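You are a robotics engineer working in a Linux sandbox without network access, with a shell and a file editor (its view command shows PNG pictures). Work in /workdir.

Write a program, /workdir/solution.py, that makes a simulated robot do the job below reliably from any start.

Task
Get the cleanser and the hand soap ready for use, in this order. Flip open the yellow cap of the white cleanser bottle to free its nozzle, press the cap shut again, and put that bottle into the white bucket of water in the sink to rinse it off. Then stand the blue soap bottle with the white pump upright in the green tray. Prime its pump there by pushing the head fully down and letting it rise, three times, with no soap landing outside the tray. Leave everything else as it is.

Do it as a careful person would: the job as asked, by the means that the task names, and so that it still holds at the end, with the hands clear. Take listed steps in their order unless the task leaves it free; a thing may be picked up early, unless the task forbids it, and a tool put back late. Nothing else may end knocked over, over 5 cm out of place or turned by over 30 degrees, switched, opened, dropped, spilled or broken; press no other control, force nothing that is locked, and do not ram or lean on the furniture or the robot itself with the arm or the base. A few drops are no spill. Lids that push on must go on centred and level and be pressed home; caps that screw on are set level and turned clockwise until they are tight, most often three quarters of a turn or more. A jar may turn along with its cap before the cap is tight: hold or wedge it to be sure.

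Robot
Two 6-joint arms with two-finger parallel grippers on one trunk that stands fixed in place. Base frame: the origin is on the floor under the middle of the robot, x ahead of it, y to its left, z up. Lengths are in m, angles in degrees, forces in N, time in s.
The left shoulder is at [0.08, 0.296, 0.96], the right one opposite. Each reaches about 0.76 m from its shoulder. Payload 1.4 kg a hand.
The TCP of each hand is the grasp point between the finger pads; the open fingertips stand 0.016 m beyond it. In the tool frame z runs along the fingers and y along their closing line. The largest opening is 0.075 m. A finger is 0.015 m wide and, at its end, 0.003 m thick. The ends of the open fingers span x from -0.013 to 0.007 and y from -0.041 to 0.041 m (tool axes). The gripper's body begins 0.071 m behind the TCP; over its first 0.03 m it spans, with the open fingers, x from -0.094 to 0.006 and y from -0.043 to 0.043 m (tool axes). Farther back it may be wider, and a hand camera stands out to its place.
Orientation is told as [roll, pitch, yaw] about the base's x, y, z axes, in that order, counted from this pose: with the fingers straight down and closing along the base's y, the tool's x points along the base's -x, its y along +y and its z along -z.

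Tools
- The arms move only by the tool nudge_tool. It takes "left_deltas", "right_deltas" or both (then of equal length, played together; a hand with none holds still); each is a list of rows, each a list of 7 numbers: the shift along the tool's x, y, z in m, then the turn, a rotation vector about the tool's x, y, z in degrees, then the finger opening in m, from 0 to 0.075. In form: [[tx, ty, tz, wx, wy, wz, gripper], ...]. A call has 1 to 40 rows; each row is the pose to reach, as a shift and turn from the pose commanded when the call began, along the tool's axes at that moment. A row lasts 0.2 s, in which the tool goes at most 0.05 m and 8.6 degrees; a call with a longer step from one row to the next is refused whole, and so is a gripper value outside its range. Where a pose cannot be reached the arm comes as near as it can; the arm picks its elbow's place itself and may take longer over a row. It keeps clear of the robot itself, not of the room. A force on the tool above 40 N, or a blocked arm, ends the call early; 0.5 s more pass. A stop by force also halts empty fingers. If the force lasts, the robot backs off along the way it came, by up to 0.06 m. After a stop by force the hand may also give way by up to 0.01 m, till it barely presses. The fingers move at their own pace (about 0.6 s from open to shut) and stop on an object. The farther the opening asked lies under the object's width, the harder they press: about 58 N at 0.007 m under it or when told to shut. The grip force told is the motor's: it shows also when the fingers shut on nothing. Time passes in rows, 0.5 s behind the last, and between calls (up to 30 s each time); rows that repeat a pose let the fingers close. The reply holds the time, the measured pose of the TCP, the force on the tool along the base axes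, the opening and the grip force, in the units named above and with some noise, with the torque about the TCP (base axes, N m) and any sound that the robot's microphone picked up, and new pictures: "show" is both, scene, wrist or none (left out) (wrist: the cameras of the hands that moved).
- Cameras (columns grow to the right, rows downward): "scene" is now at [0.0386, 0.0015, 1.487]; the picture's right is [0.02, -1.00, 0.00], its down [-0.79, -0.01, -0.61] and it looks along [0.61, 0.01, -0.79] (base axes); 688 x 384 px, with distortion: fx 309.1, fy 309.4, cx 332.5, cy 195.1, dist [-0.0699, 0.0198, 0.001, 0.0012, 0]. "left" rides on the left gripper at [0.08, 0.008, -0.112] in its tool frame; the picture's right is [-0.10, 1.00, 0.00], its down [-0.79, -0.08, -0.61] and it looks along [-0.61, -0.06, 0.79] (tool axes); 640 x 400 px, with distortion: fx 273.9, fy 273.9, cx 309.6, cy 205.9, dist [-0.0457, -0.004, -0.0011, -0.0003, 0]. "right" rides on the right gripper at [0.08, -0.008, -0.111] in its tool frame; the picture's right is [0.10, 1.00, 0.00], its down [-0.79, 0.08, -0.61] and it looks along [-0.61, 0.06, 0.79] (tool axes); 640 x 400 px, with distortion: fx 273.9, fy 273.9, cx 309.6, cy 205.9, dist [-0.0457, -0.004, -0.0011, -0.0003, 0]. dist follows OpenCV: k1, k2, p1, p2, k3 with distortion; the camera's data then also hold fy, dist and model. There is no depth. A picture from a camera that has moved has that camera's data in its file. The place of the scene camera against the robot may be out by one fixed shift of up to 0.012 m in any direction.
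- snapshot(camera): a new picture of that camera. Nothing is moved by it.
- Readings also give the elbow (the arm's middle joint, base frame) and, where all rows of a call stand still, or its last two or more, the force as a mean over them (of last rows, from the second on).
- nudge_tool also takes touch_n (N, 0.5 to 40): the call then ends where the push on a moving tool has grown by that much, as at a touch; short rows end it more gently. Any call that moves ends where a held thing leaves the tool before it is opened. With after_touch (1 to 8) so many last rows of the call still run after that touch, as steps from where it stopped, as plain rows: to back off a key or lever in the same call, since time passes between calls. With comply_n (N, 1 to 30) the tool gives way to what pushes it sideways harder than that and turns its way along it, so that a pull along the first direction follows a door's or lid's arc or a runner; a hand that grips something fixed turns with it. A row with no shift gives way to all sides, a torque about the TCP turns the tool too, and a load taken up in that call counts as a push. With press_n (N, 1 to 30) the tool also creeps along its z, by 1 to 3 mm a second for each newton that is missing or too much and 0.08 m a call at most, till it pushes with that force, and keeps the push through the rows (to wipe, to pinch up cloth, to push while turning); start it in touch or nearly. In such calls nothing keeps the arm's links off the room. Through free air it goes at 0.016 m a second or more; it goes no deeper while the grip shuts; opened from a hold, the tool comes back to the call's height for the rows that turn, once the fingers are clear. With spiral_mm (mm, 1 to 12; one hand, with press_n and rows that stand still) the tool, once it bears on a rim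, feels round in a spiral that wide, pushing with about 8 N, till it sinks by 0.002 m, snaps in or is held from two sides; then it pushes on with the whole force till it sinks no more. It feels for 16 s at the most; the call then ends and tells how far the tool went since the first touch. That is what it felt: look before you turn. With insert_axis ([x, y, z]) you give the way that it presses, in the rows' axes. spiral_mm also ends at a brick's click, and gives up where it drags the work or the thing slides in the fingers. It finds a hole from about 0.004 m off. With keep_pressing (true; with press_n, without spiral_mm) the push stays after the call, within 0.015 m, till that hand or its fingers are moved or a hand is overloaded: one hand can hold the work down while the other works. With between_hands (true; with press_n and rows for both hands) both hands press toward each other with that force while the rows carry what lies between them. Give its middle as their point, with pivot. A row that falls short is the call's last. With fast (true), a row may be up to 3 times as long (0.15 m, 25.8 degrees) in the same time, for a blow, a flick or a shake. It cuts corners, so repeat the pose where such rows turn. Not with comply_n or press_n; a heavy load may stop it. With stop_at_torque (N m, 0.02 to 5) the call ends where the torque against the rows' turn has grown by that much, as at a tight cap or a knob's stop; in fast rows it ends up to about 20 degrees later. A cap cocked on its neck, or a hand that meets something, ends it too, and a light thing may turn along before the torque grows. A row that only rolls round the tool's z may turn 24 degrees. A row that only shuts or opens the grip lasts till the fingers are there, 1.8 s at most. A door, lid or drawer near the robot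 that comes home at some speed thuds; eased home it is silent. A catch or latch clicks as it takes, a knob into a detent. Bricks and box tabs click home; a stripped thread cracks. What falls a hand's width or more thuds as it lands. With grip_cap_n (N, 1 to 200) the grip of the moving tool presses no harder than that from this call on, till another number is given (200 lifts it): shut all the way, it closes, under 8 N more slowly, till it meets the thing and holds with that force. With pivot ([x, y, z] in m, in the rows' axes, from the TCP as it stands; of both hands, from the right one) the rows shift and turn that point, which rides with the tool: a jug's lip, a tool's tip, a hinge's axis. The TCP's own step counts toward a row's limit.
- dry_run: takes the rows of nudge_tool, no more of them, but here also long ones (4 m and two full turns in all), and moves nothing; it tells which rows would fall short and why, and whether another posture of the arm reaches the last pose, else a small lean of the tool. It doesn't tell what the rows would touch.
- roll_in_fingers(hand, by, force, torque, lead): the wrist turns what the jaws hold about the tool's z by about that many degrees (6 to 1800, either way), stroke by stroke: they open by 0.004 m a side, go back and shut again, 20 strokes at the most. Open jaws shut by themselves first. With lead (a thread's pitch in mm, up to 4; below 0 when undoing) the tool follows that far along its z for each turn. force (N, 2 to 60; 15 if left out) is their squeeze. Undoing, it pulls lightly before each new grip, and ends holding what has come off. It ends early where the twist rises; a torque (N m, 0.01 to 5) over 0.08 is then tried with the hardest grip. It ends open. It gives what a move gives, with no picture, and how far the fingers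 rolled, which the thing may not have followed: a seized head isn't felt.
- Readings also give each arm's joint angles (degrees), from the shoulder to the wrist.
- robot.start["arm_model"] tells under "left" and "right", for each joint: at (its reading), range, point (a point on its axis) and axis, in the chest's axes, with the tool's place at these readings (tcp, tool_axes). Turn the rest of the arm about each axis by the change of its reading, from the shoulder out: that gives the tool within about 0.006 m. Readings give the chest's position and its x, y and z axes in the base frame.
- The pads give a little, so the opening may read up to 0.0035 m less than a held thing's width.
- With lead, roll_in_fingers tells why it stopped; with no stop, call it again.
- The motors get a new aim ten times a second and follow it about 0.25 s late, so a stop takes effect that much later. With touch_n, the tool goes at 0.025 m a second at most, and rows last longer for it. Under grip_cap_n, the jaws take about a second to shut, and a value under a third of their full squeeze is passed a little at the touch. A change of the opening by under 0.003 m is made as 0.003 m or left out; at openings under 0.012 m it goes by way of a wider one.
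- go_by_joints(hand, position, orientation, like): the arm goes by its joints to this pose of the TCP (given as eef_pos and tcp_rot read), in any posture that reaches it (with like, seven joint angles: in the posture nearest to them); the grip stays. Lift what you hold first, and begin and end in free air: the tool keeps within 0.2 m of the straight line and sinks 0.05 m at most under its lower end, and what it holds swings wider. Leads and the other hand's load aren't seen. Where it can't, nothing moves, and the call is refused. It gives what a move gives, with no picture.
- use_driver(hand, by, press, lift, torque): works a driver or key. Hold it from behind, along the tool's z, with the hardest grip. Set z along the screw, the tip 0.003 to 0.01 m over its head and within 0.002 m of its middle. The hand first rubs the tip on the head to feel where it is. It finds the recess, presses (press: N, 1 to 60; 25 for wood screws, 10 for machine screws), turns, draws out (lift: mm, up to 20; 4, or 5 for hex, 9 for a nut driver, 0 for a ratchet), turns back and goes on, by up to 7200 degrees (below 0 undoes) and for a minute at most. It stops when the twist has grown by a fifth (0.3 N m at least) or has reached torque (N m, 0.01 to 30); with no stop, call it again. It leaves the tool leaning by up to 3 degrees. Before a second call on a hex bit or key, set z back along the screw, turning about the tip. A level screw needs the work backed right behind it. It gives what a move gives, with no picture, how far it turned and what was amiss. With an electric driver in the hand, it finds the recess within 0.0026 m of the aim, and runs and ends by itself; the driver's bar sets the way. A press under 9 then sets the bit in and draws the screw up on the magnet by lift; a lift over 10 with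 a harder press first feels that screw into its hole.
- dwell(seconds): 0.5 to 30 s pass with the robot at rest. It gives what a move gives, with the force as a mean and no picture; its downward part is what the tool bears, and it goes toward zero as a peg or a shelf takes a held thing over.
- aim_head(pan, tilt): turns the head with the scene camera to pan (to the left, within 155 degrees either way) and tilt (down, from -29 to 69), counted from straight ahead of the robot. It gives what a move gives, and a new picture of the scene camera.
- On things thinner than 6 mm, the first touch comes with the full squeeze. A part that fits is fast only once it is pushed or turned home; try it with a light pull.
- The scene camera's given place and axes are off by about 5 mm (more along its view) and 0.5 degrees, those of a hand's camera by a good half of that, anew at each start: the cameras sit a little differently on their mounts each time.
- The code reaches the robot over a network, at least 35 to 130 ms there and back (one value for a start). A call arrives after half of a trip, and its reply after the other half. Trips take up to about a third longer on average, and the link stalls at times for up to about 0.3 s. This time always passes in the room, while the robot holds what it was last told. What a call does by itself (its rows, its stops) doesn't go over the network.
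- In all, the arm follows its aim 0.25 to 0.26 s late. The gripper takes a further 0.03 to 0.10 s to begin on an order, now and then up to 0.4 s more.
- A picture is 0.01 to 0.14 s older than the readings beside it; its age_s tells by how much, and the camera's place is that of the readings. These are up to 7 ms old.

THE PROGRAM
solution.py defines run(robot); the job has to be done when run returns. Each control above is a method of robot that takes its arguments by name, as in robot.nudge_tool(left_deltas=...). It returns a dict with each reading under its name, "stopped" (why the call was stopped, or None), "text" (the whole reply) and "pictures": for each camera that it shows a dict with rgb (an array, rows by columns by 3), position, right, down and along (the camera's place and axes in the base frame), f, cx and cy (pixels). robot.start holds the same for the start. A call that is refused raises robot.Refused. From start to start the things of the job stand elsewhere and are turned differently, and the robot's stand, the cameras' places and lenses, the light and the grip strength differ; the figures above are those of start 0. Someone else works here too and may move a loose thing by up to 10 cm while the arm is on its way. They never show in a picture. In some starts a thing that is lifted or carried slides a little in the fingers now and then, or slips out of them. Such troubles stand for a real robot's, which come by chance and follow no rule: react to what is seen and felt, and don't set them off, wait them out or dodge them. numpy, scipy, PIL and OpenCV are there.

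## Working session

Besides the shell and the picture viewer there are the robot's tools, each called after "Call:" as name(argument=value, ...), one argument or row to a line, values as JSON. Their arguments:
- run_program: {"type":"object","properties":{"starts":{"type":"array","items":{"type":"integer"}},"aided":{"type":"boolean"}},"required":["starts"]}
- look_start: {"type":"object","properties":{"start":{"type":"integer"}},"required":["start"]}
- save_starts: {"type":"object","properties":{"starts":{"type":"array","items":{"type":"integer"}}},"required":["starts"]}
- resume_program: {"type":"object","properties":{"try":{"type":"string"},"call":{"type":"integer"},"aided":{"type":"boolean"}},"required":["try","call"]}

Start 0 reads:
time_s: 0.0
left_eef_pos: [0.2993, 0.2457, 0.8851]
left_tcp_rot: [0.1, -0.2, 0.0]
left_wrist_force: [0.1, 0.6, 0.9]
left_torque: [-0.01, -0.02, -0.02]
left_grip_width: 0.075
left_grasp_force: 0.1
left_joint angles: [11.0, 7.5, 0.0, 118.7, 53.6, 90.2, 11.0]
left_elbow: [0.1139, 0.2901, 1.222]
right_eef_pos: [0.3006, -0.2463, 0.8841]
right_tcp_rot: [-0.3, -0.4, 0.0]
right_wrist_force: [1.6, -0.2, -0.1]
right_torque: [-0.02, 0.04, 0.03]
right_grip_width: 0.075
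right_grasp_force: 0.0
right_joint angles: [10.9, 7.7, 0.0, 118.7, 53.3, 90.4, 11.0]
right_elbow: [0.1138, -0.2901, 1.222]
chest position: [0.0001, -0.0001, 0.96]
chest axes: [[1.0, 0.0, 0.0], [0.0, 1.0, 0.0], [0.0, 0.0, 1.0]]
head pan, tilt: [1.0, 52.1]
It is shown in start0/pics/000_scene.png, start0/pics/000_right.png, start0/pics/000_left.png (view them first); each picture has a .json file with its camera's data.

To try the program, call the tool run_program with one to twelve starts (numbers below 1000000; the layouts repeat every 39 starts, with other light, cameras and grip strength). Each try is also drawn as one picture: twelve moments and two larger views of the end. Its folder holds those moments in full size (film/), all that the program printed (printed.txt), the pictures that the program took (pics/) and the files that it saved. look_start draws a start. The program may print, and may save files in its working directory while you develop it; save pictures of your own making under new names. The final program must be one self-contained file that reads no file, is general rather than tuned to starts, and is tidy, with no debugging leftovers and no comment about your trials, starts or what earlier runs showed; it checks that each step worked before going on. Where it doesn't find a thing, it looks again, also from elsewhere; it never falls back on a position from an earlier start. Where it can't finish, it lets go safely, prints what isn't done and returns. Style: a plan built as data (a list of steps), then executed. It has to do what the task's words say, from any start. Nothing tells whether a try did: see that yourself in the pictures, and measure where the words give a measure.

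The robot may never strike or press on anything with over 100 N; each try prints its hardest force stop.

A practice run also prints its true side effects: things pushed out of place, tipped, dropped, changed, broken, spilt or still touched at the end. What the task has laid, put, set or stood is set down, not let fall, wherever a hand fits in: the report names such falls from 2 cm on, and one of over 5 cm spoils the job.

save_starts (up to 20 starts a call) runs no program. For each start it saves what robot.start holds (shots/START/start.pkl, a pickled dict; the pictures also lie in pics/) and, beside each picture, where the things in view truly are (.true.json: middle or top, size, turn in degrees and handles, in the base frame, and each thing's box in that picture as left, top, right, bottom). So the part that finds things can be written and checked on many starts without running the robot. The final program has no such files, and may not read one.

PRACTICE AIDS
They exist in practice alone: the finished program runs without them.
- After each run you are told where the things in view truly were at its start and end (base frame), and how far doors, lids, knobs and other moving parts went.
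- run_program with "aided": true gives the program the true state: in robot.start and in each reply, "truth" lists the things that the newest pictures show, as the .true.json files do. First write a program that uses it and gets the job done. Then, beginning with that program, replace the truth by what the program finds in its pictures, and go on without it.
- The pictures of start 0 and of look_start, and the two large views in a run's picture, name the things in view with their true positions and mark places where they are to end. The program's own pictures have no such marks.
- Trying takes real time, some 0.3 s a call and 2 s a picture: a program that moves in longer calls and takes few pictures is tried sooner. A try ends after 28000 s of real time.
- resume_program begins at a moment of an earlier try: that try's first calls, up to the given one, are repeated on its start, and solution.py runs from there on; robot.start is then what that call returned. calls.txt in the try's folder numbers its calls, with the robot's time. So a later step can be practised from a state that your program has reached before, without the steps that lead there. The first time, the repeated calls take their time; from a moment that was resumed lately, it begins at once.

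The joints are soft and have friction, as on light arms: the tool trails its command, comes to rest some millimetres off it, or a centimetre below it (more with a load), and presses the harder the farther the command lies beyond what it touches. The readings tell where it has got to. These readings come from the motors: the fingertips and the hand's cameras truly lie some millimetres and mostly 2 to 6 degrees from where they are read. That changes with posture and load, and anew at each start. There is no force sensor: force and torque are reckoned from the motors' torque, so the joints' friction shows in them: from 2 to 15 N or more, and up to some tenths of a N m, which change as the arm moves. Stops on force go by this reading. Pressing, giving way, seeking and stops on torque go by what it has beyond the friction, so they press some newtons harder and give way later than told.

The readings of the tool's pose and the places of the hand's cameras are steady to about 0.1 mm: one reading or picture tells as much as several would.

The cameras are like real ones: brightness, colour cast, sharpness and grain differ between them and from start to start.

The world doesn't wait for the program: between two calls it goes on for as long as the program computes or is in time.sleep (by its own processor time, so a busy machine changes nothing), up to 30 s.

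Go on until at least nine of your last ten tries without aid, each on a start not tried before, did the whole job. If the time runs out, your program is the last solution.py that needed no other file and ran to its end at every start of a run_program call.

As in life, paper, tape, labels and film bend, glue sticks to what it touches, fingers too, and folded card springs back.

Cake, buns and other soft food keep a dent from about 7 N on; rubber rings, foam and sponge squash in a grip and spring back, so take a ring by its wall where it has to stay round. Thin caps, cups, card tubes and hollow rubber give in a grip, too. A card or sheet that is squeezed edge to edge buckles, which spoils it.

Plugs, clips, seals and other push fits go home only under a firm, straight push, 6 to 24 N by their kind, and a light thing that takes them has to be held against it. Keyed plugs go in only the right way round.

```bash
cd /workdir; ls -laR . | head -50; cat start0/pics/*.json; nproc; python3 -c "import cv2, scipy, numpy; print(cv2.__version__, scipy.__version__, numpy.__version__)"; pip list 2>/dev/null
```

```text
.:
total 16
drwxr-xr-x  4 agent agent 4096 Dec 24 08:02 .
drwxr-xr-x 22 root  root  4096 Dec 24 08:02 ..
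drwxr-xr-x  2 agent agent 4096 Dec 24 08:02 pics
drwxr-xr-x  3 agent agent 4096 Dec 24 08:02 start0

./pics:
total 8
drwxr-xr-x 2 agent agent 4096 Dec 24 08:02 .
drwxr-xr-x 4 agent agent 4096 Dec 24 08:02 ..

./start0:
total 12
drwxr-xr-x 3 agent agent 4096 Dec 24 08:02 .
drwxr-xr-x 4 agent agent 4096 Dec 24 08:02 ..
drwxr-xr-x 2 agent agent 4096 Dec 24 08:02 pics

./start0/pics:
total 1032
drwxr-xr-x 2 agent agent   4096 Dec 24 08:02 .
drwxr-xr-x 3 agent agent   4096 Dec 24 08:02 ..
-rw-r--r-- 1 agent agent    279 Jan  1  1970 000_left.json
-rw-r--r-- 1 agent agent 286165 Jan  1  1970 000_left.png
-rw-r--r-- 1 agent agent    277 Jan  1  1970 000_right.json
-rw-r--r-- 1 agent agent 345163 Jan  1  1970 000_right.png
-rw-r--r-- 1 agent agent    273 Jan  1  1970 000_scene.json
-rw-r--r-- 1 agent agent 401177 Jan  1  1970 000_scene.png
{"position": [0.2195, 0.2542, 0.9973], "right": [0.0959, 0.9954, 0.0021], "down": [0.7845, -0.0769, 0.6154], "along": [0.6127, -0.0574, -0.7883], "f": 273.9, "cx": 309.6, "cy": 205.9, "fy": 273.9, "dist": [-0.0457, -0.004, -0.0011, -0.0003, 0], "model": "radial", "age_s": 0.036}{"position": [0.2199, -0.2533, 0.9949], "right": [-0.097, 0.9952, -0.0076], "down": [0.7821, 0.081, 0.6179], "along": [0.6157, 0.054, -0.7862], "f": 273.9, "cx": 309.6, "cy": 205.9, "fy": 273.9, "dist": [-0.0457, -0.004, -0.0011, -0.0003, 0], "model": "radial", "age_s": 0.018}{"position": [0.0386, 0.0015, 1.487], "right": [0.0182, -0.9998, 0.0], "down": [-0.789, -0.0143, -0.6143], "along": [0.6142, 0.0112, -0.7891], "f": 309.1, "cx": 332.5, "cy": 195.1, "fy": 309.4, "dist": [-0.0699, 0.0198, 0.001, 0.0012, 0], "model": "radial", "age_s": 0.032}2
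4.12.0 1.16.1 2.3.5
```

View /workdir/start0/pics/000_scene.png

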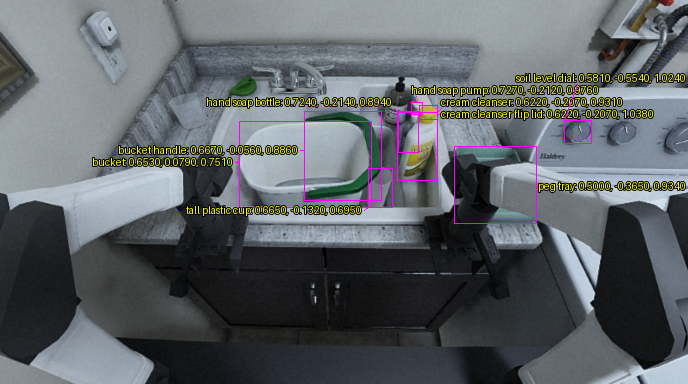

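View /workdir/start0/pics/000_right.png

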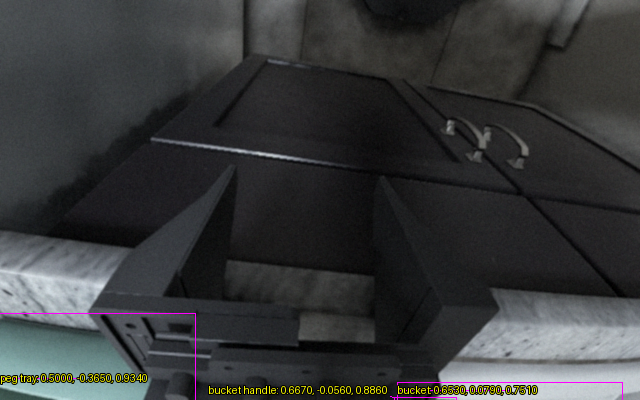

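View /workdir/start0/pics/000_left.png

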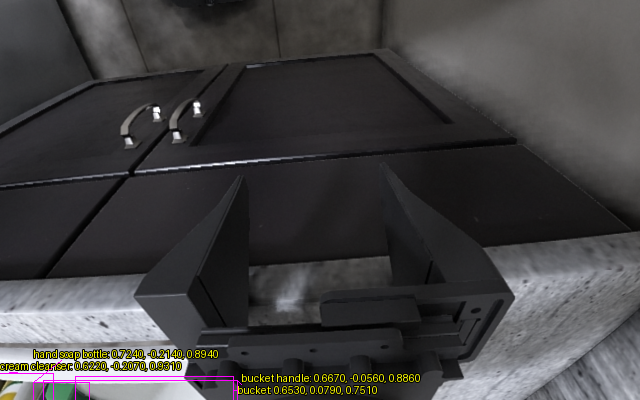

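Call:
save_starts(
  starts=[0,1,2,3,4,5,6,7,8,9,10,11,12,13,14,15,16,17,18,19],
)

```text
shots/0: start.pkl, pics/000_scene.true.json, pics/000_right.true.json, pics/000_left.true.json
shots/1: start.pkl, pics/000_scene.true.json, pics/000_right.true.json, pics/000_left.true.json
shots/2: start.pkl, pics/000_scene.true.json, pics/000_right.true.json, pics/000_left.true.json
shots/3: start.pkl, pics/000_scene.true.json, pics/000_right.true.json, pics/000_left.true.json
shots/4: start.pkl, pics/000_scene.true.json, pics/000_right.true.json, pics/000_left.true.json
shots/5: start.pkl, pics/000_scene.true.json, pics/000_right.true.json, pics/000_left.true.json
shots/6: start.pkl, pics/000_scene.true.json, pics/000_right.true.json, pics/000_left.true.json
shots/7: start.pkl, pics/000_scene.true.json, pics/000_right.true.json, pics/000_left.true.json
shots/8: start.pkl, pics/000_scene.true.json, pics/000_right.true.json, pics/000_left.true.json
shots/9: start.pkl, pics/000_scene.true.json, pics/000_right.true.json, pics/000_left.true.json
shots/10: start.pkl, pics/000_scene.true.json, pics/000_right.true.json, pics/000_left.true.json
shots/11: start.pkl, pics/000_scene.true.json, pics/000_right.true.json, pics/000_left.true.json
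shots/12: start.pkl, pics/000_scene.true.json, pics/000_right.true.json, pics/000_left.true.json
shots/13: start.pkl, pics/000_scene.true.json, pics/000_right.true.json, pics/000_left.true.json
shots/14: start.pkl, pics/000_scene.true.json, pics/000_right.true.json, pics/000_left.true.json
shots/15: start.pkl, pics/000_scene.true.json, pics/000_right.true.json, pics/000_left.true.json
shots/16: start.pkl, pics/000_scene.true.json, pics/000_right.true.json, pics/000_left.true.json
shots/17: start.pkl, pics/000_scene.true.json, pics/000_right.true.json, pics/000_left.true.json
shots/18: start.pkl, pics/000_scene.true.json, pics/000_right.true.json, pics/000_left.true.json
shots/19: start.pkl, pics/000_scene.true.json, pics/000_right.true.json, pics/000_left.true.json
```

Call:
look_start(
  start=1,
)

```text
time_s: 0.0
left_eef_pos: [0.397, 0.301, 0.8852]
left_tcp_rot: [-0.4, 0.0, 0.0]
left_wrist_force: [0.4, 0.3, -0.5]
left_torque: [0.04, 0.02, -0.01]
left_grip_width: 0.0749
left_grasp_force: 0.0
left_joint angles: [-0.4, 26.7, 0.0, 93.2, 60.1, 89.6, -0.3]
left_elbow: [0.1991, 0.3011, 1.1962]
right_eef_pos: [0.3064, -0.3001, 0.8848]
right_tcp_rot: [0.5, -0.3, 0.1]
right_wrist_force: [-0.5, -0.1, 0.0]
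right_torque: [0.01, 0.01, 0.04]
right_grip_width: 0.0749
right_grasp_force: 0.0
right_joint angles: [-0.3, 7.9, 0.0, 118.3, 53.5, 89.5, -0.3]
right_elbow: [0.1157, -0.3, 1.221]
chest position: [-0.0001, -0.0, 0.9599]
chest axes: [[1.0, 0.0, 0.0], [0.0, 1.0, 0.0], [0.0, 0.0, 1.0]]
head pan, tilt: [2.4, 51.7]
pictures: runs/002_start1/pics/000_scene.png, runs/002_start1/pics/000_right.png, runs/002_start1/pics/000_left.png
```

```bash
cd /workdir; cat shots/0/pics/000_scene.true.json; echo; ls shots/0/pics; python3 -c "
import pickle
d=pickle.load(open('shots/0/start.pkl','rb'))
for k,v in d.items():
    if k=='pictures':
        for c,p in v.items(): print(c,{a:(b if a!='rgb' else b.shape) for a,b in p.items()})
    else: print(k,':',v)
"
```

```text
{"time_s": 0.0, "things": [{"name": "cream cleanser flip lid", "centre": [0.622, -0.207, 1.038], "handles": [[0.603, -0.218, 1.035]], "moves": "turns", "axis": [-0.52, 0.86, 0.0], "pivot": [0.639, -0.197, 1.035], "now": -0.0, "shut_open": [0.0, 150.0], "box": [419, 105, 437, 119]}, {"name": "cream cleanser", "centre": [0.622, -0.207, 0.931], "size": [0.08, 0.046, 0.205], "yaw": -59.0, "tilt": 0, "foot_top_z": [0.828, 1.033], "box": [397, 112, 437, 180]}, {"name": "bucket", "centre": [0.653, 0.079, 0.751], "size": [0.379, 0.256, 0.258], "yaw": -84.0, "tilt": 0, "foot_top_z": [0.622, 0.88], "box": [239, 121, 371, 207]}, {"name": "hand soap bottle", "centre": [0.724, -0.214, 0.894], "size": [0.04, 0.066, 0.132], "yaw": -161.0, "tilt": 0, "foot_top_z": [0.828, 0.96], "box": [398, 111, 418, 152]}, {"name": "hand soap pump", "centre": [0.727, -0.212, 0.976], "handles": [[0.724, -0.214, 0.985]], "moves": "slides", "axis": [0.0, 0.0, -1.0], "now": -0.0, "shut_open": [0.0, 0.009], "box": [411, 102, 422, 114]}, {"name": "peg tray",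 "centre": [0.5, -0.365, 0.934], "size": [0.2, 0.15, 0.04], "yaw": 0.0, "tilt": 0, "foot_top_z": [0.914, 0.954], "box": [454, 146, 536, 223]}, {"name": "bucket handle", "centre": [0.667, -0.056, 0.886], "handles": [[0.671, -0.095, 0.891]], "moves": "turns", "axis": [-0.99, -0.1, 0.0], "pivot": [0.653, 0.077, 0.867], "now": -0.0, "shut_open": [0.0, 164.0], "box": [304, 111, 381, 200]}, {"name": "tall plastic cup", "centre": [0.665, -0.132, 0.695], "size": [0.074, 0.072, 0.145], "yaw": -90.0, "tilt": 0, "foot_top_z": [0.622, 0.767], "box": [368, 168, 392, 207]}, {"name": "soil level dial", "centre": [0.581, -0.554, 1.024], "handles": [[0.58, -0.554, 1.024]], "moves": "turns", "axis": [0.91, 0.0, -0.42], "pivot": [0.591, -0.554, 1.019], "now": 76.0, "shut_open": [0.0, 114.0], "box": [564, 120, 591, 143]}]}
000_left.json
000_left.png
000_left.true.json
000_right.json
000_right.png
000_right.true.json
000_scene.json
000_scene.png
000_scene.true.json
stopped : None
text : time_s: 0.0
left_eef_pos: [0.2993, 0.2457, 0.8851]
left_tcp_rot: [0.1, -0.2, 0.0]
left_wrist_force: [0.1, 0.6, 0.9]
left_torque: [-0.01, -0.02, -0.02]
left_grip_width: 0.075
left_grasp_force: 0.1
left_joint angles: [11.0, 7.5, 0.0, 118.7, 53.6, 90.2, 11.0]
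left_elbow: [0.1139, 0.2901, 1.222]
right_eef_pos: [0.3006, -0.2463, 0.8841]
right_tcp_rot: [-0.3, -0.4, 0.0]
right_wrist_force: [1.6, -0.2, -0.1]
right_torque: [-0.02, 0.04, 0.03]
right_grip_width: 0.075
right_grasp_force: 0.0
right_joint angles: [10.9, 7.7, 0.0, 118.7, 53.3, 90.4, 11.0]
right_elbow: [0.1138, -0.2901, 1.222]
chest position: [0.0001, -0.0001, 0.96]
chest axes: [[1.0, 0.0, 0.0], [0.0, 1.0, 0.0], [0.0, 0.0, 1.0]]
head pan, tilt: [1.0, 52.1]
time_s : 0.0
left_eef_pos : [0.2993, 0.2457, 0.8851]
left_tcp_rot : [0.1, -0.2, 0.0]
left_wrist_force : [0.1, 0.6, 0.9]
left_torque : [-0.01, -0.02, -0.02]
left_grip_width : 0.075
left_grasp_force : 0.1
left_joint angles : [11.0, 7.5, 0.0, 118.7, 53.6, 90.2, 11.0]
left_elbow : [0.1139, 0.2901, 1.222]
right_eef_pos : [0.3006, -0.2463, 0.8841]
right_tcp_rot : [-0.3, -0.4, 0.0]
right_wrist_force : [1.6, -0.2, -0.1]
right_torque : [-0.02, 0.04, 0.03]
right_grip_width : 0.075
right_grasp_force : 0.0
right_joint angles : [10.9, 7.7, 0.0, 118.7, 53.3, 90.4, 11.0]
right_elbow : [0.1138, -0.2901, 1.222]
chest position : [0.0001, -0.0001, 0.96]
chest axes : [[1.0, 0.0, 0.0], [0.0, 1.0, 0.0], [0.0, 0.0, 1.0]]
head pan, tilt : [1.0, 52.1]
scene {'position': array([0.0386, 0.0015, 1.487 ]), 'right': array([ 0.0182, -0.9998,  0.    ]), 'down': array([-0.789 , -0.0143, -0.6143]), 'along': array([ 0.6142,  0.0112, -0.7891]), 'f': 309.1, 'cx': 332.5, 'cy': 195.1, 'fy': 309.4, 'dist': array([-0.0699,  0.0198,  0.001 ,  0.0012,  0.    ]), 'model': 'radial', 'age_s': 0.032, 'rgb': (384, 688, 3)}
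right {'position': array([ 0.2199, -0.2533,  0.9949]), 'right': array([-0.097 ,  0.9952, -0.0076]), 'down': array([0.7821, 0.081 , 0.6179]), 'along': array([ 0.6157,  0.054 , -0.7862]), 'f': 273.9, 'cx': 309.6, 'cy': 205.9, 'fy': 273.9, 'dist': array([-0.0457, -0.004 , -0.0011, -0.0003,  0.    ]), 'model': 'radial', 'age_s': 0.018, 'rgb': (400, 640, 3)}
left {'position': array([0.2195, 0.2542, 0.9973]), 'right': array([0.0959, 0.9954, 0.0021]), 'down': array([ 0.7845, -0.0769,  0.6154]), 'along': array([ 0.6127, -0.0574, -0.7883]), 'f': 273.9, 'cx': 309.6, 'cy': 205.9, 'fy': 273.9, 'dist': array([-0.0457, -0.004 , -0.0011, -0.0003,  0.    ]), 'model': 'radial', 'age_s': 0.036, 'rgb': (400, 640, 3)}
arm_model : {'left': {'at': [10.95, 7.54, 0.0, 118.65, 53.62, 90.18, 11.0], 'range': [[-148.0, 173.0], [-88.0, 118.0], [0.0, 0.0], [2.0, 175.0], [-88.0, 88.0], [2.0, 178.0], [-118.0, 118.0]], 'point': [[0.06, 0.3, -0.0409], [0.0796, 0.2962, 0.0], [0.0796, 0.2962, 0.0], [0.1136, 0.2896, 0.2617], [0.3426, 0.2453, 0.1655], [0.3816, 0.2378, 0.0916], [0.3429, 0.2453, 0.0562]], 'axis': [[0.0, 0.0, -1.0], [0.19, 0.9818, 0.0], [0.0, 0.0, 0.0], [0.19, 0.9818, 0.0], [0.19, 0.9818, 0.0], [0.9818, -0.19, 0.0033], [-0.0039, -0.0025, 1.0]], 'slides': [False, False, False, False, False, False, False], 'tcp': [0.2994, 0.2456, -0.075], 'tool_axes': [[-1.0, -0.0008, -0.0039], [-0.0008, 1.0, 0.0025], [0.0039, 0.0025, -1.0]]}, 'right': {'at': [10.94, 7.66, 0.0, 118.66, 53.32, 90.41, 10.99], 'range': [[-148.0, 173.0], [-88.0, 118.0], [0.0, 0.0], [2.0, 175.0], [-88.0, 88.0], [2.0, 178.0], [-118.0, 118.0]], 'point': [[0.06, -0.3, -0.0409], [0.0796, -0.2962, 0.0], [0.0796, -0.2962, 0.0], [0.1142, -0.2895, 0.2616], [0.3429, -0.2453, 0.1649], [0.3821, -0.2377, 0.0911], [0.3436, -0.2454, 0.0556]], 'axis':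 [[0.0, 0.0, 1.0], [-0.1898, 0.9818, 0.0], [0.0, 0.0, 0.0], [-0.1898, 0.9818, 0.0], [-0.1898, 0.9818, 0.0], [-0.9818, -0.1898, -0.0064], [0.0076, -0.0058, -1.0]], 'slides': [False, False, False, False, False, False, False], 'tcp': [0.3006, -0.2461, -0.0757], 'tool_axes': [[-1.0, 0.0008, -0.0076], [0.0009, 1.0, -0.0058], [0.0076, -0.0058, -1.0]]}}
```

Call:
save_starts(
  starts=[20,21,22,23,24,25,26,27,28,29,30,31,32,33,34,35,36,37,38],
)

```text
shots/20: start.pkl, pics/000_scene.true.json, pics/000_right.true.json, pics/000_left.true.json
shots/21: start.pkl, pics/000_scene.true.json, pics/000_right.true.json, pics/000_left.true.json
shots/22: start.pkl, pics/000_scene.true.json, pics/000_right.true.json, pics/000_left.true.json
shots/23: start.pkl, pics/000_scene.true.json, pics/000_right.true.json, pics/000_left.true.json
shots/24: start.pkl, pics/000_scene.true.json, pics/000_right.true.json, pics/000_left.true.json
shots/25: start.pkl, pics/000_scene.true.json, pics/000_right.true.json, pics/000_left.true.json
shots/26: start.pkl, pics/000_scene.true.json, pics/000_right.true.json, pics/000_left.true.json
shots/27: start.pkl, pics/000_scene.true.json, pics/000_right.true.json, pics/000_left.true.json
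shots/28: start.pkl, pics/000_scene.true.json, pics/000_right.true.json, pics/000_left.true.json
shots/29: start.pkl, pics/000_scene.true.json, pics/000_right.true.json, pics/000_left.true.json
shots/30: start.pkl, pics/000_scene.true.json, pics/000_right.true.json, pics/000_left.true.json
shots/31: start.pkl, pics/000_scene.true.json, pics/000_right.true.json, pics/000_left.true.json
shots/32: start.pkl, pics/000_scene.true.json, pics/000_right.true.json, pics/000_left.true.json
shots/33: start.pkl, pics/000_scene.true.json, pics/000_right.true.json, pics/000_left.true.json
shots/34: start.pkl, pics/000_scene.true.json, pics/000_right.true.json, pics/000_left.true.json
shots/35: start.pkl, pics/000_scene.true.json, pics/000_right.true.json, pics/000_left.true.json
shots/36: start.pkl, pics/000_scene.true.json, pics/000_right.true.json, pics/000_left.true.json
shots/37: start.pkl, pics/000_scene.true.json, pics/000_right.true.json, pics/000_left.true.json
shots/38: start.pkl, pics/000_scene.true.json, pics/000_right.true.json, pics/000_left.true.json
```

View /workdir/runs/002_start1/pics/000_scene.png

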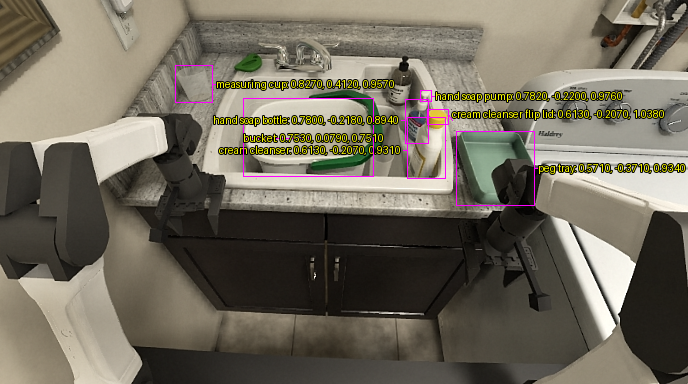

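```bash
cd /workdir; cat > tab.py <<'E'
import json,pickle
names=set()
for s in range(39):
    T={}
    for c in ['scene','left','right']:
        for t in json.load(open(f'shots/{s}/pics/000_{c}.true.json'))['things']: T[t['name']]=t
    names|=set(T)
    d=pickle.load(open(f'shots/{s}/start.pkl','rb'))
    def f(n):
        t=T.get(n)
        if not t: return '   --   '
        return '%.3f %.3f %.3f y%5s'%(*t['centre'],t.get('yaw',''))
    print(s,'| C',f('cream cleanser'),'| S',f('hand soap bottle'),'| B',f('bucket'),'| T',f('peg tray'),'|',d['right_eef_pos'],d['head pan, tilt'], d['chest position'][2])
print(names)
E
python3 tab.py
python3 -c "
from PIL import Image
for k in range(4):
    W=Image.new('RGB',(4*480,3*400))
    for i in range(12):
        s=k*12+i
        if s>38: break
        im=Image.open(f'shots/{s}/pics/000_scene.png').crop((300,40,540,240)).resize((480,400),Image.BICUBIC)
        W.paste(im,(i%4*480,i//4*400))
    W.save(f'pics/m{k}.png')
"
```

```text
0 | C 0.622 -0.207 0.931 y-59.0 | S 0.724 -0.214 0.894 y-161.0 | B 0.653 0.079 0.751 y-84.0 | T 0.500 -0.365 0.934 y  0.0 | [0.3006, -0.2463, 0.8841] [1.0, 52.1] 0.96
1 | C 0.613 -0.207 0.931 y 10.0 | S 0.780 -0.218 0.894 y119.0 | B 0.753 0.079 0.751 y-84.0 | T 0.571 -0.371 0.934 y-179.0 | [0.3064, -0.3001, 0.8848] [2.4, 51.7] 0.9599
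2 | C 0.633 -0.205 0.931 y-26.0 | S 0.776 -0.218 0.894 y-86.0 | B 0.653 0.079 0.751 y-84.0 | T 0.546 -0.383 0.934 y-179.0 | [0.2993, -0.2436, 0.8842] [-10.5, 48.9] 0.9599
3 | C 0.542 -0.198 0.931 y174.0 | S 0.643 -0.205 0.894 y136.0 | B 0.653 0.079 0.751 y-84.0 | T 0.488 -0.373 0.934 y -4.0 | [0.2368, -0.4627, 1.0344] [-19.5, 45.6] 0.9599
4 | C 0.544 -0.205 0.931 y -1.0 | S 0.759 -0.211 0.894 y-132.0 | B 0.653 0.079 0.751 y-84.0 | T 0.500 -0.365 0.934 y  0.0 | [0.2999, -0.2443, 0.8842] [-12.0, 47.2] 0.96
5 | C 0.501 -0.201 0.931 y -3.0 | S 0.661 -0.215 0.894 y139.0 | B 0.653 0.079 0.751 y-84.0 | T 0.470 -0.361 0.934 y178.0 | [0.2374, -0.4625, 1.0342] [-16.0, 50.7] 0.96
6 | C 0.603 -0.205 0.931 y -9.0 | S 0.727 -0.212 0.894 y100.0 | B 0.653 0.079 0.751 y-84.0 | T 0.509 -0.357 0.934 y170.0 | [0.3025, -0.2445, 0.8868] [-9.8, 46.8] 0.96
7 | C 0.631 -0.255 0.931 y-20.0 | S 0.729 -0.257 0.894 y101.0 | B 0.653 0.029 0.751 y-84.0 | T 0.500 -0.415 0.934 y  0.0 | [0.2988, -0.2454, 0.8844] [-27.0, 45.2] 0.9599
8 | C 0.585 -0.263 0.931 y 23.0 | S 0.690 -0.249 0.894 y-13.0 | B 0.653 0.029 0.751 y-84.0 | T 0.544 -0.405 0.934 y174.0 | [0.3, -0.2436, 0.8844] [-13.5, 46.8] 0.9598
9 | C 0.525 -0.254 0.931 y-14.0 | S 0.753 -0.259 0.894 y-79.0 | B 0.653 0.029 0.751 y-84.0 | T 0.462 -0.424 0.934 y174.0 | [0.2987, -0.2443, 0.8851] [-25.1, 45.2] 0.9601
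10 | C 0.647 -0.259 0.931 y-139.0 | S 0.756 -0.249 0.894 y172.0 | B 0.703 0.029 0.751 y-84.0 | T 0.505 -0.404 0.934 y171.0 | [0.3074, -0.2998, 0.883] [-3.8, 53.5] 0.9599
11 | C 0.651 -0.220 0.931 y-12.0 | S 0.809 -0.200 0.894 y101.0 | B 0.703 0.079 0.751 y-84.0 | T 0.550 -0.365 0.934 y  0.0 | [0.3063, -0.3008, 0.8845] [-24.4, 42.9] 0.9602
12 | C 0.584 -0.206 0.931 y 34.0 | S 0.745 -0.214 0.894 y132.0 | B 0.653 0.079 0.751 y-84.0 | T 0.567 -0.376 0.934 y -3.0 | [0.2996, -0.2441, 0.8842] [-15.3, 49.9] 0.96
13 | C 0.637 -0.205 0.931 y-158.0 | S 0.776 -0.218 0.894 y-86.0 | B 0.632 0.079 0.751 y -1.0 | T 0.556 -0.360 0.934 y176.0 | [0.2991, -0.2445, 0.8842] [-5.2, 52.2] 0.9601
14 | C 0.561 -0.211 0.931 y 20.0 | S 0.761 -0.207 0.894 y113.0 | B 0.653 0.079 0.751 y-84.0 | T 0.500 -0.365 0.934 y  0.0 | [0.2994, -0.244, 0.8845] [-16.9, 42.4] 0.96
15 | C 0.588 -0.206 0.931 y 46.0 | S 0.718 -0.219 0.894 y-117.0 | B 0.653 0.079 0.751 y-84.0 | T 0.575 -0.374 0.934 y  2.0 | [0.2999, -0.2457, 0.8843] [-1.9, 52.1] 0.96
16 | C 0.583 -0.217 0.931 y  4.0 | S 0.706 -0.204 0.894 y-158.0 | B 0.653 0.079 0.751 y-84.0 | T 0.500 -0.365 0.934 y  0.0 | [0.2957, -0.2451, 0.8844] [-22.1, 57.1] 0.96
17 | C 0.614 -0.219 0.931 y-11.0 | S 0.759 -0.203 0.894 y -7.0 | B 0.653 0.079 0.751 y-84.0 | T 0.500 -0.365 0.934 y  0.0 | [0.2993, -0.2441, 0.8845] [-3.1, 43.1] 0.9601
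18 | C 0.653 -0.248 0.931 y -1.0 | S 0.748 -0.251 0.894 y 99.0 | B 0.703 0.029 0.751 y-84.0 | T 0.494 -0.431 0.934 y-177.0 | [0.299, -0.2443, 0.8842] [-12.2, 47.7] 0.96
19 | C 0.596 -0.248 0.931 y -8.0 | S 0.750 -0.260 0.894 y  6.0 | B 0.703 0.029 0.751 y-84.0 | T 0.550 -0.415 0.934 y  0.0 | [0.3067, -0.3002, 0.8846] [-25.8, 47.0] 0.9598
20 | C 0.668 -0.201 0.931 y  9.0 | S 0.799 -0.209 0.894 y138.0 | B 0.703 0.079 0.751 y-84.0 | T 0.572 -0.362 0.934 y169.0 | [0.3056, -0.3003, 0.8846] [-20.2, 52.8] 0.96
21 | C 0.632 -0.263 0.931 y-155.0 | S 0.755 -0.257 0.894 y-11.0 | B 0.653 0.029 0.751 y-84.0 | T 0.500 -0.415 0.934 y  0.0 | [0.302, -0.2439, 0.8851] [-24.7, 48.4] 0.9602
22 | C 0.561 -0.211 0.931 y 20.0 | S 0.660 -0.199 0.894 y -6.0 | B 0.647 0.115 0.751 y 93.0 | T 0.500 -0.365 0.934 y  0.0 | [0.2998, -0.2442, 0.8842] [4.0, 40.9] 0.96
23 | C 0.576 -0.246 0.931 y  3.0 | S 0.754 -0.260 0.894 y173.0 | B 0.653 0.029 0.751 y-84.0 | T 0.500 -0.415 0.934 y  0.0 | [0.2996, -0.244, 0.8844] [-7.2, 41.3] 0.96
24 | C 0.591 -0.205 0.931 y-93.0 | S 0.697 -0.204 0.894 y143.0 | B 0.603 0.079 0.751 y-84.0 | T 0.557 -0.378 0.934 y179.0 | [0.2373, -0.4624, 1.0343] [-1.5, 53.7] 0.9599
25 | C 0.600 -0.264 0.931 y 30.0 | S 0.750 -0.257 0.894 y-53.0 | B 0.653 0.029 0.751 y-84.0 | T 0.500 -0.415 0.934 y  0.0 | [0.2996, -0.2466, 0.8845] [-25.5, 50.3] 0.9599
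26 | C 0.571 -0.200 0.931 y-173.0 | S 0.737 -0.213 0.894 y-179.0 | B 0.653 0.079 0.751 y-84.0 | T 0.505 -0.386 0.934 y179.0 | [0.2987, -0.2443, 0.8842] [-9.5, 53.3] 0.96
27 | C 0.587 -0.264 0.931 y 17.0 | S 0.699 -0.261 0.894 y-127.0 | B 0.653 0.029 0.751 y-84.0 | T 0.562 -0.429 0.934 y-177.0 | [0.3006, -0.246, 0.8845] [-22.1, 44.6] 0.96
28 | C 0.603 -0.208 0.931 y-158.0 | S 0.711 -0.213 0.894 y-16.0 | B 0.653 0.079 0.751 y-84.0 | T 0.500 -0.365 0.934 y  0.0 | [0.3017, -0.2435, 0.886] [-7.0, 50.6] 0.9601
29 | C 0.540 -0.263 0.931 y173.0 | S 0.657 -0.272 0.894 y-87.0 | B 0.653 0.029 0.751 y-84.0 | T 0.588 -0.417 0.934 y  4.0 | [0.3028, -0.2464, 0.886] [-3.0, 43.8] 0.96
30 | C 0.580 -0.215 0.931 y-166.0 | S 0.695 -0.225 0.894 y107.0 | B 0.640 0.112 0.751 y 93.0 | T 0.500 -0.365 0.934 y  0.0 | [0.2971, -0.2477, 0.8842] [-3.3, 43.3] 0.9601
31 | C 0.637 -0.213 0.931 y-28.0 | S 0.776 -0.218 0.894 y-86.0 | B 0.653 0.079 0.751 y-84.0 | T 0.501 -0.365 0.934 y  0.0 | [0.3013, -0.2469, 0.8871] [-16.8, 48.7] 0.9601
32 | C 0.530 -0.204 0.931 y167.0 | S 0.740 -0.208 0.894 y-179.0 | B 0.653 0.079 0.751 y-84.0 | T 0.508 -0.352 0.934 y171.0 | [0.2997, -0.2442, 0.8843] [4.0, 52.3] 0.96
33 | C 0.620 -0.207 0.931 y 22.0 | S 0.727 -0.198 0.894 y 96.0 | B 0.653 0.079 0.751 y-84.0 | T 0.500 -0.365 0.934 y  0.0 | [0.2962, -0.245, 0.8838] [5.8, 55.0] 0.9601
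34 | C 0.547 -0.258 0.931 y149.0 | S 0.687 -0.270 0.894 y 68.0 | B 0.581 0.023 0.751 y-171.0 | T 0.481 -0.409 0.934 y170.0 | [0.2358, -0.4626, 1.0342] [-32.3, 56.3] 0.9602
35 | C 0.609 -0.208 0.931 y 43.0 | S 0.778 -0.206 0.894 y-15.0 | B 0.653 0.079 0.751 y-84.0 | T 0.502 -0.365 0.934 y -1.0 | [0.3024, -0.2457, 0.8867] [-19.0, 45.2] 0.9601
36 | C 0.607 -0.207 0.931 y 64.0 | S 0.752 -0.208 0.894 y -2.0 | B 0.653 0.079 0.751 y-84.0 | T 0.484 -0.363 0.934 y-13.0 | [0.2365, -0.4625, 1.0341] [3.5, 43.4] 0.9599
37 | C 0.546 -0.207 0.931 y  5.0 | S 0.720 -0.208 0.894 y 14.0 | B 0.653 0.079 0.751 y-84.0 | T 0.587 -0.383 0.934 y  0.0 | [0.2986, -0.2443, 0.8843] [-2.8, 55.4] 0.96
38 | C 0.610 -0.213 0.931 y 12.0 | S 0.776 -0.218 0.894 y-86.0 | B 0.653 0.079 0.751 y-84.0 | T 0.600 -0.359 0.934 y -2.0 | [0.2998, -0.2442, 0.8844] [-17.1, 50.2] 0.96
{'cream cleanser', 'tall plastic cup', 'night light', 'hand soap pump', 'soil level dial', 'bucket handle', 'hand soap bottle', 'outlet test button', 'peg tray', 'cream cleanser flip lid', 'washer lid', 'wash temperature dial', 'measuring cup', 'bucket', 'outlet reset button'}
```

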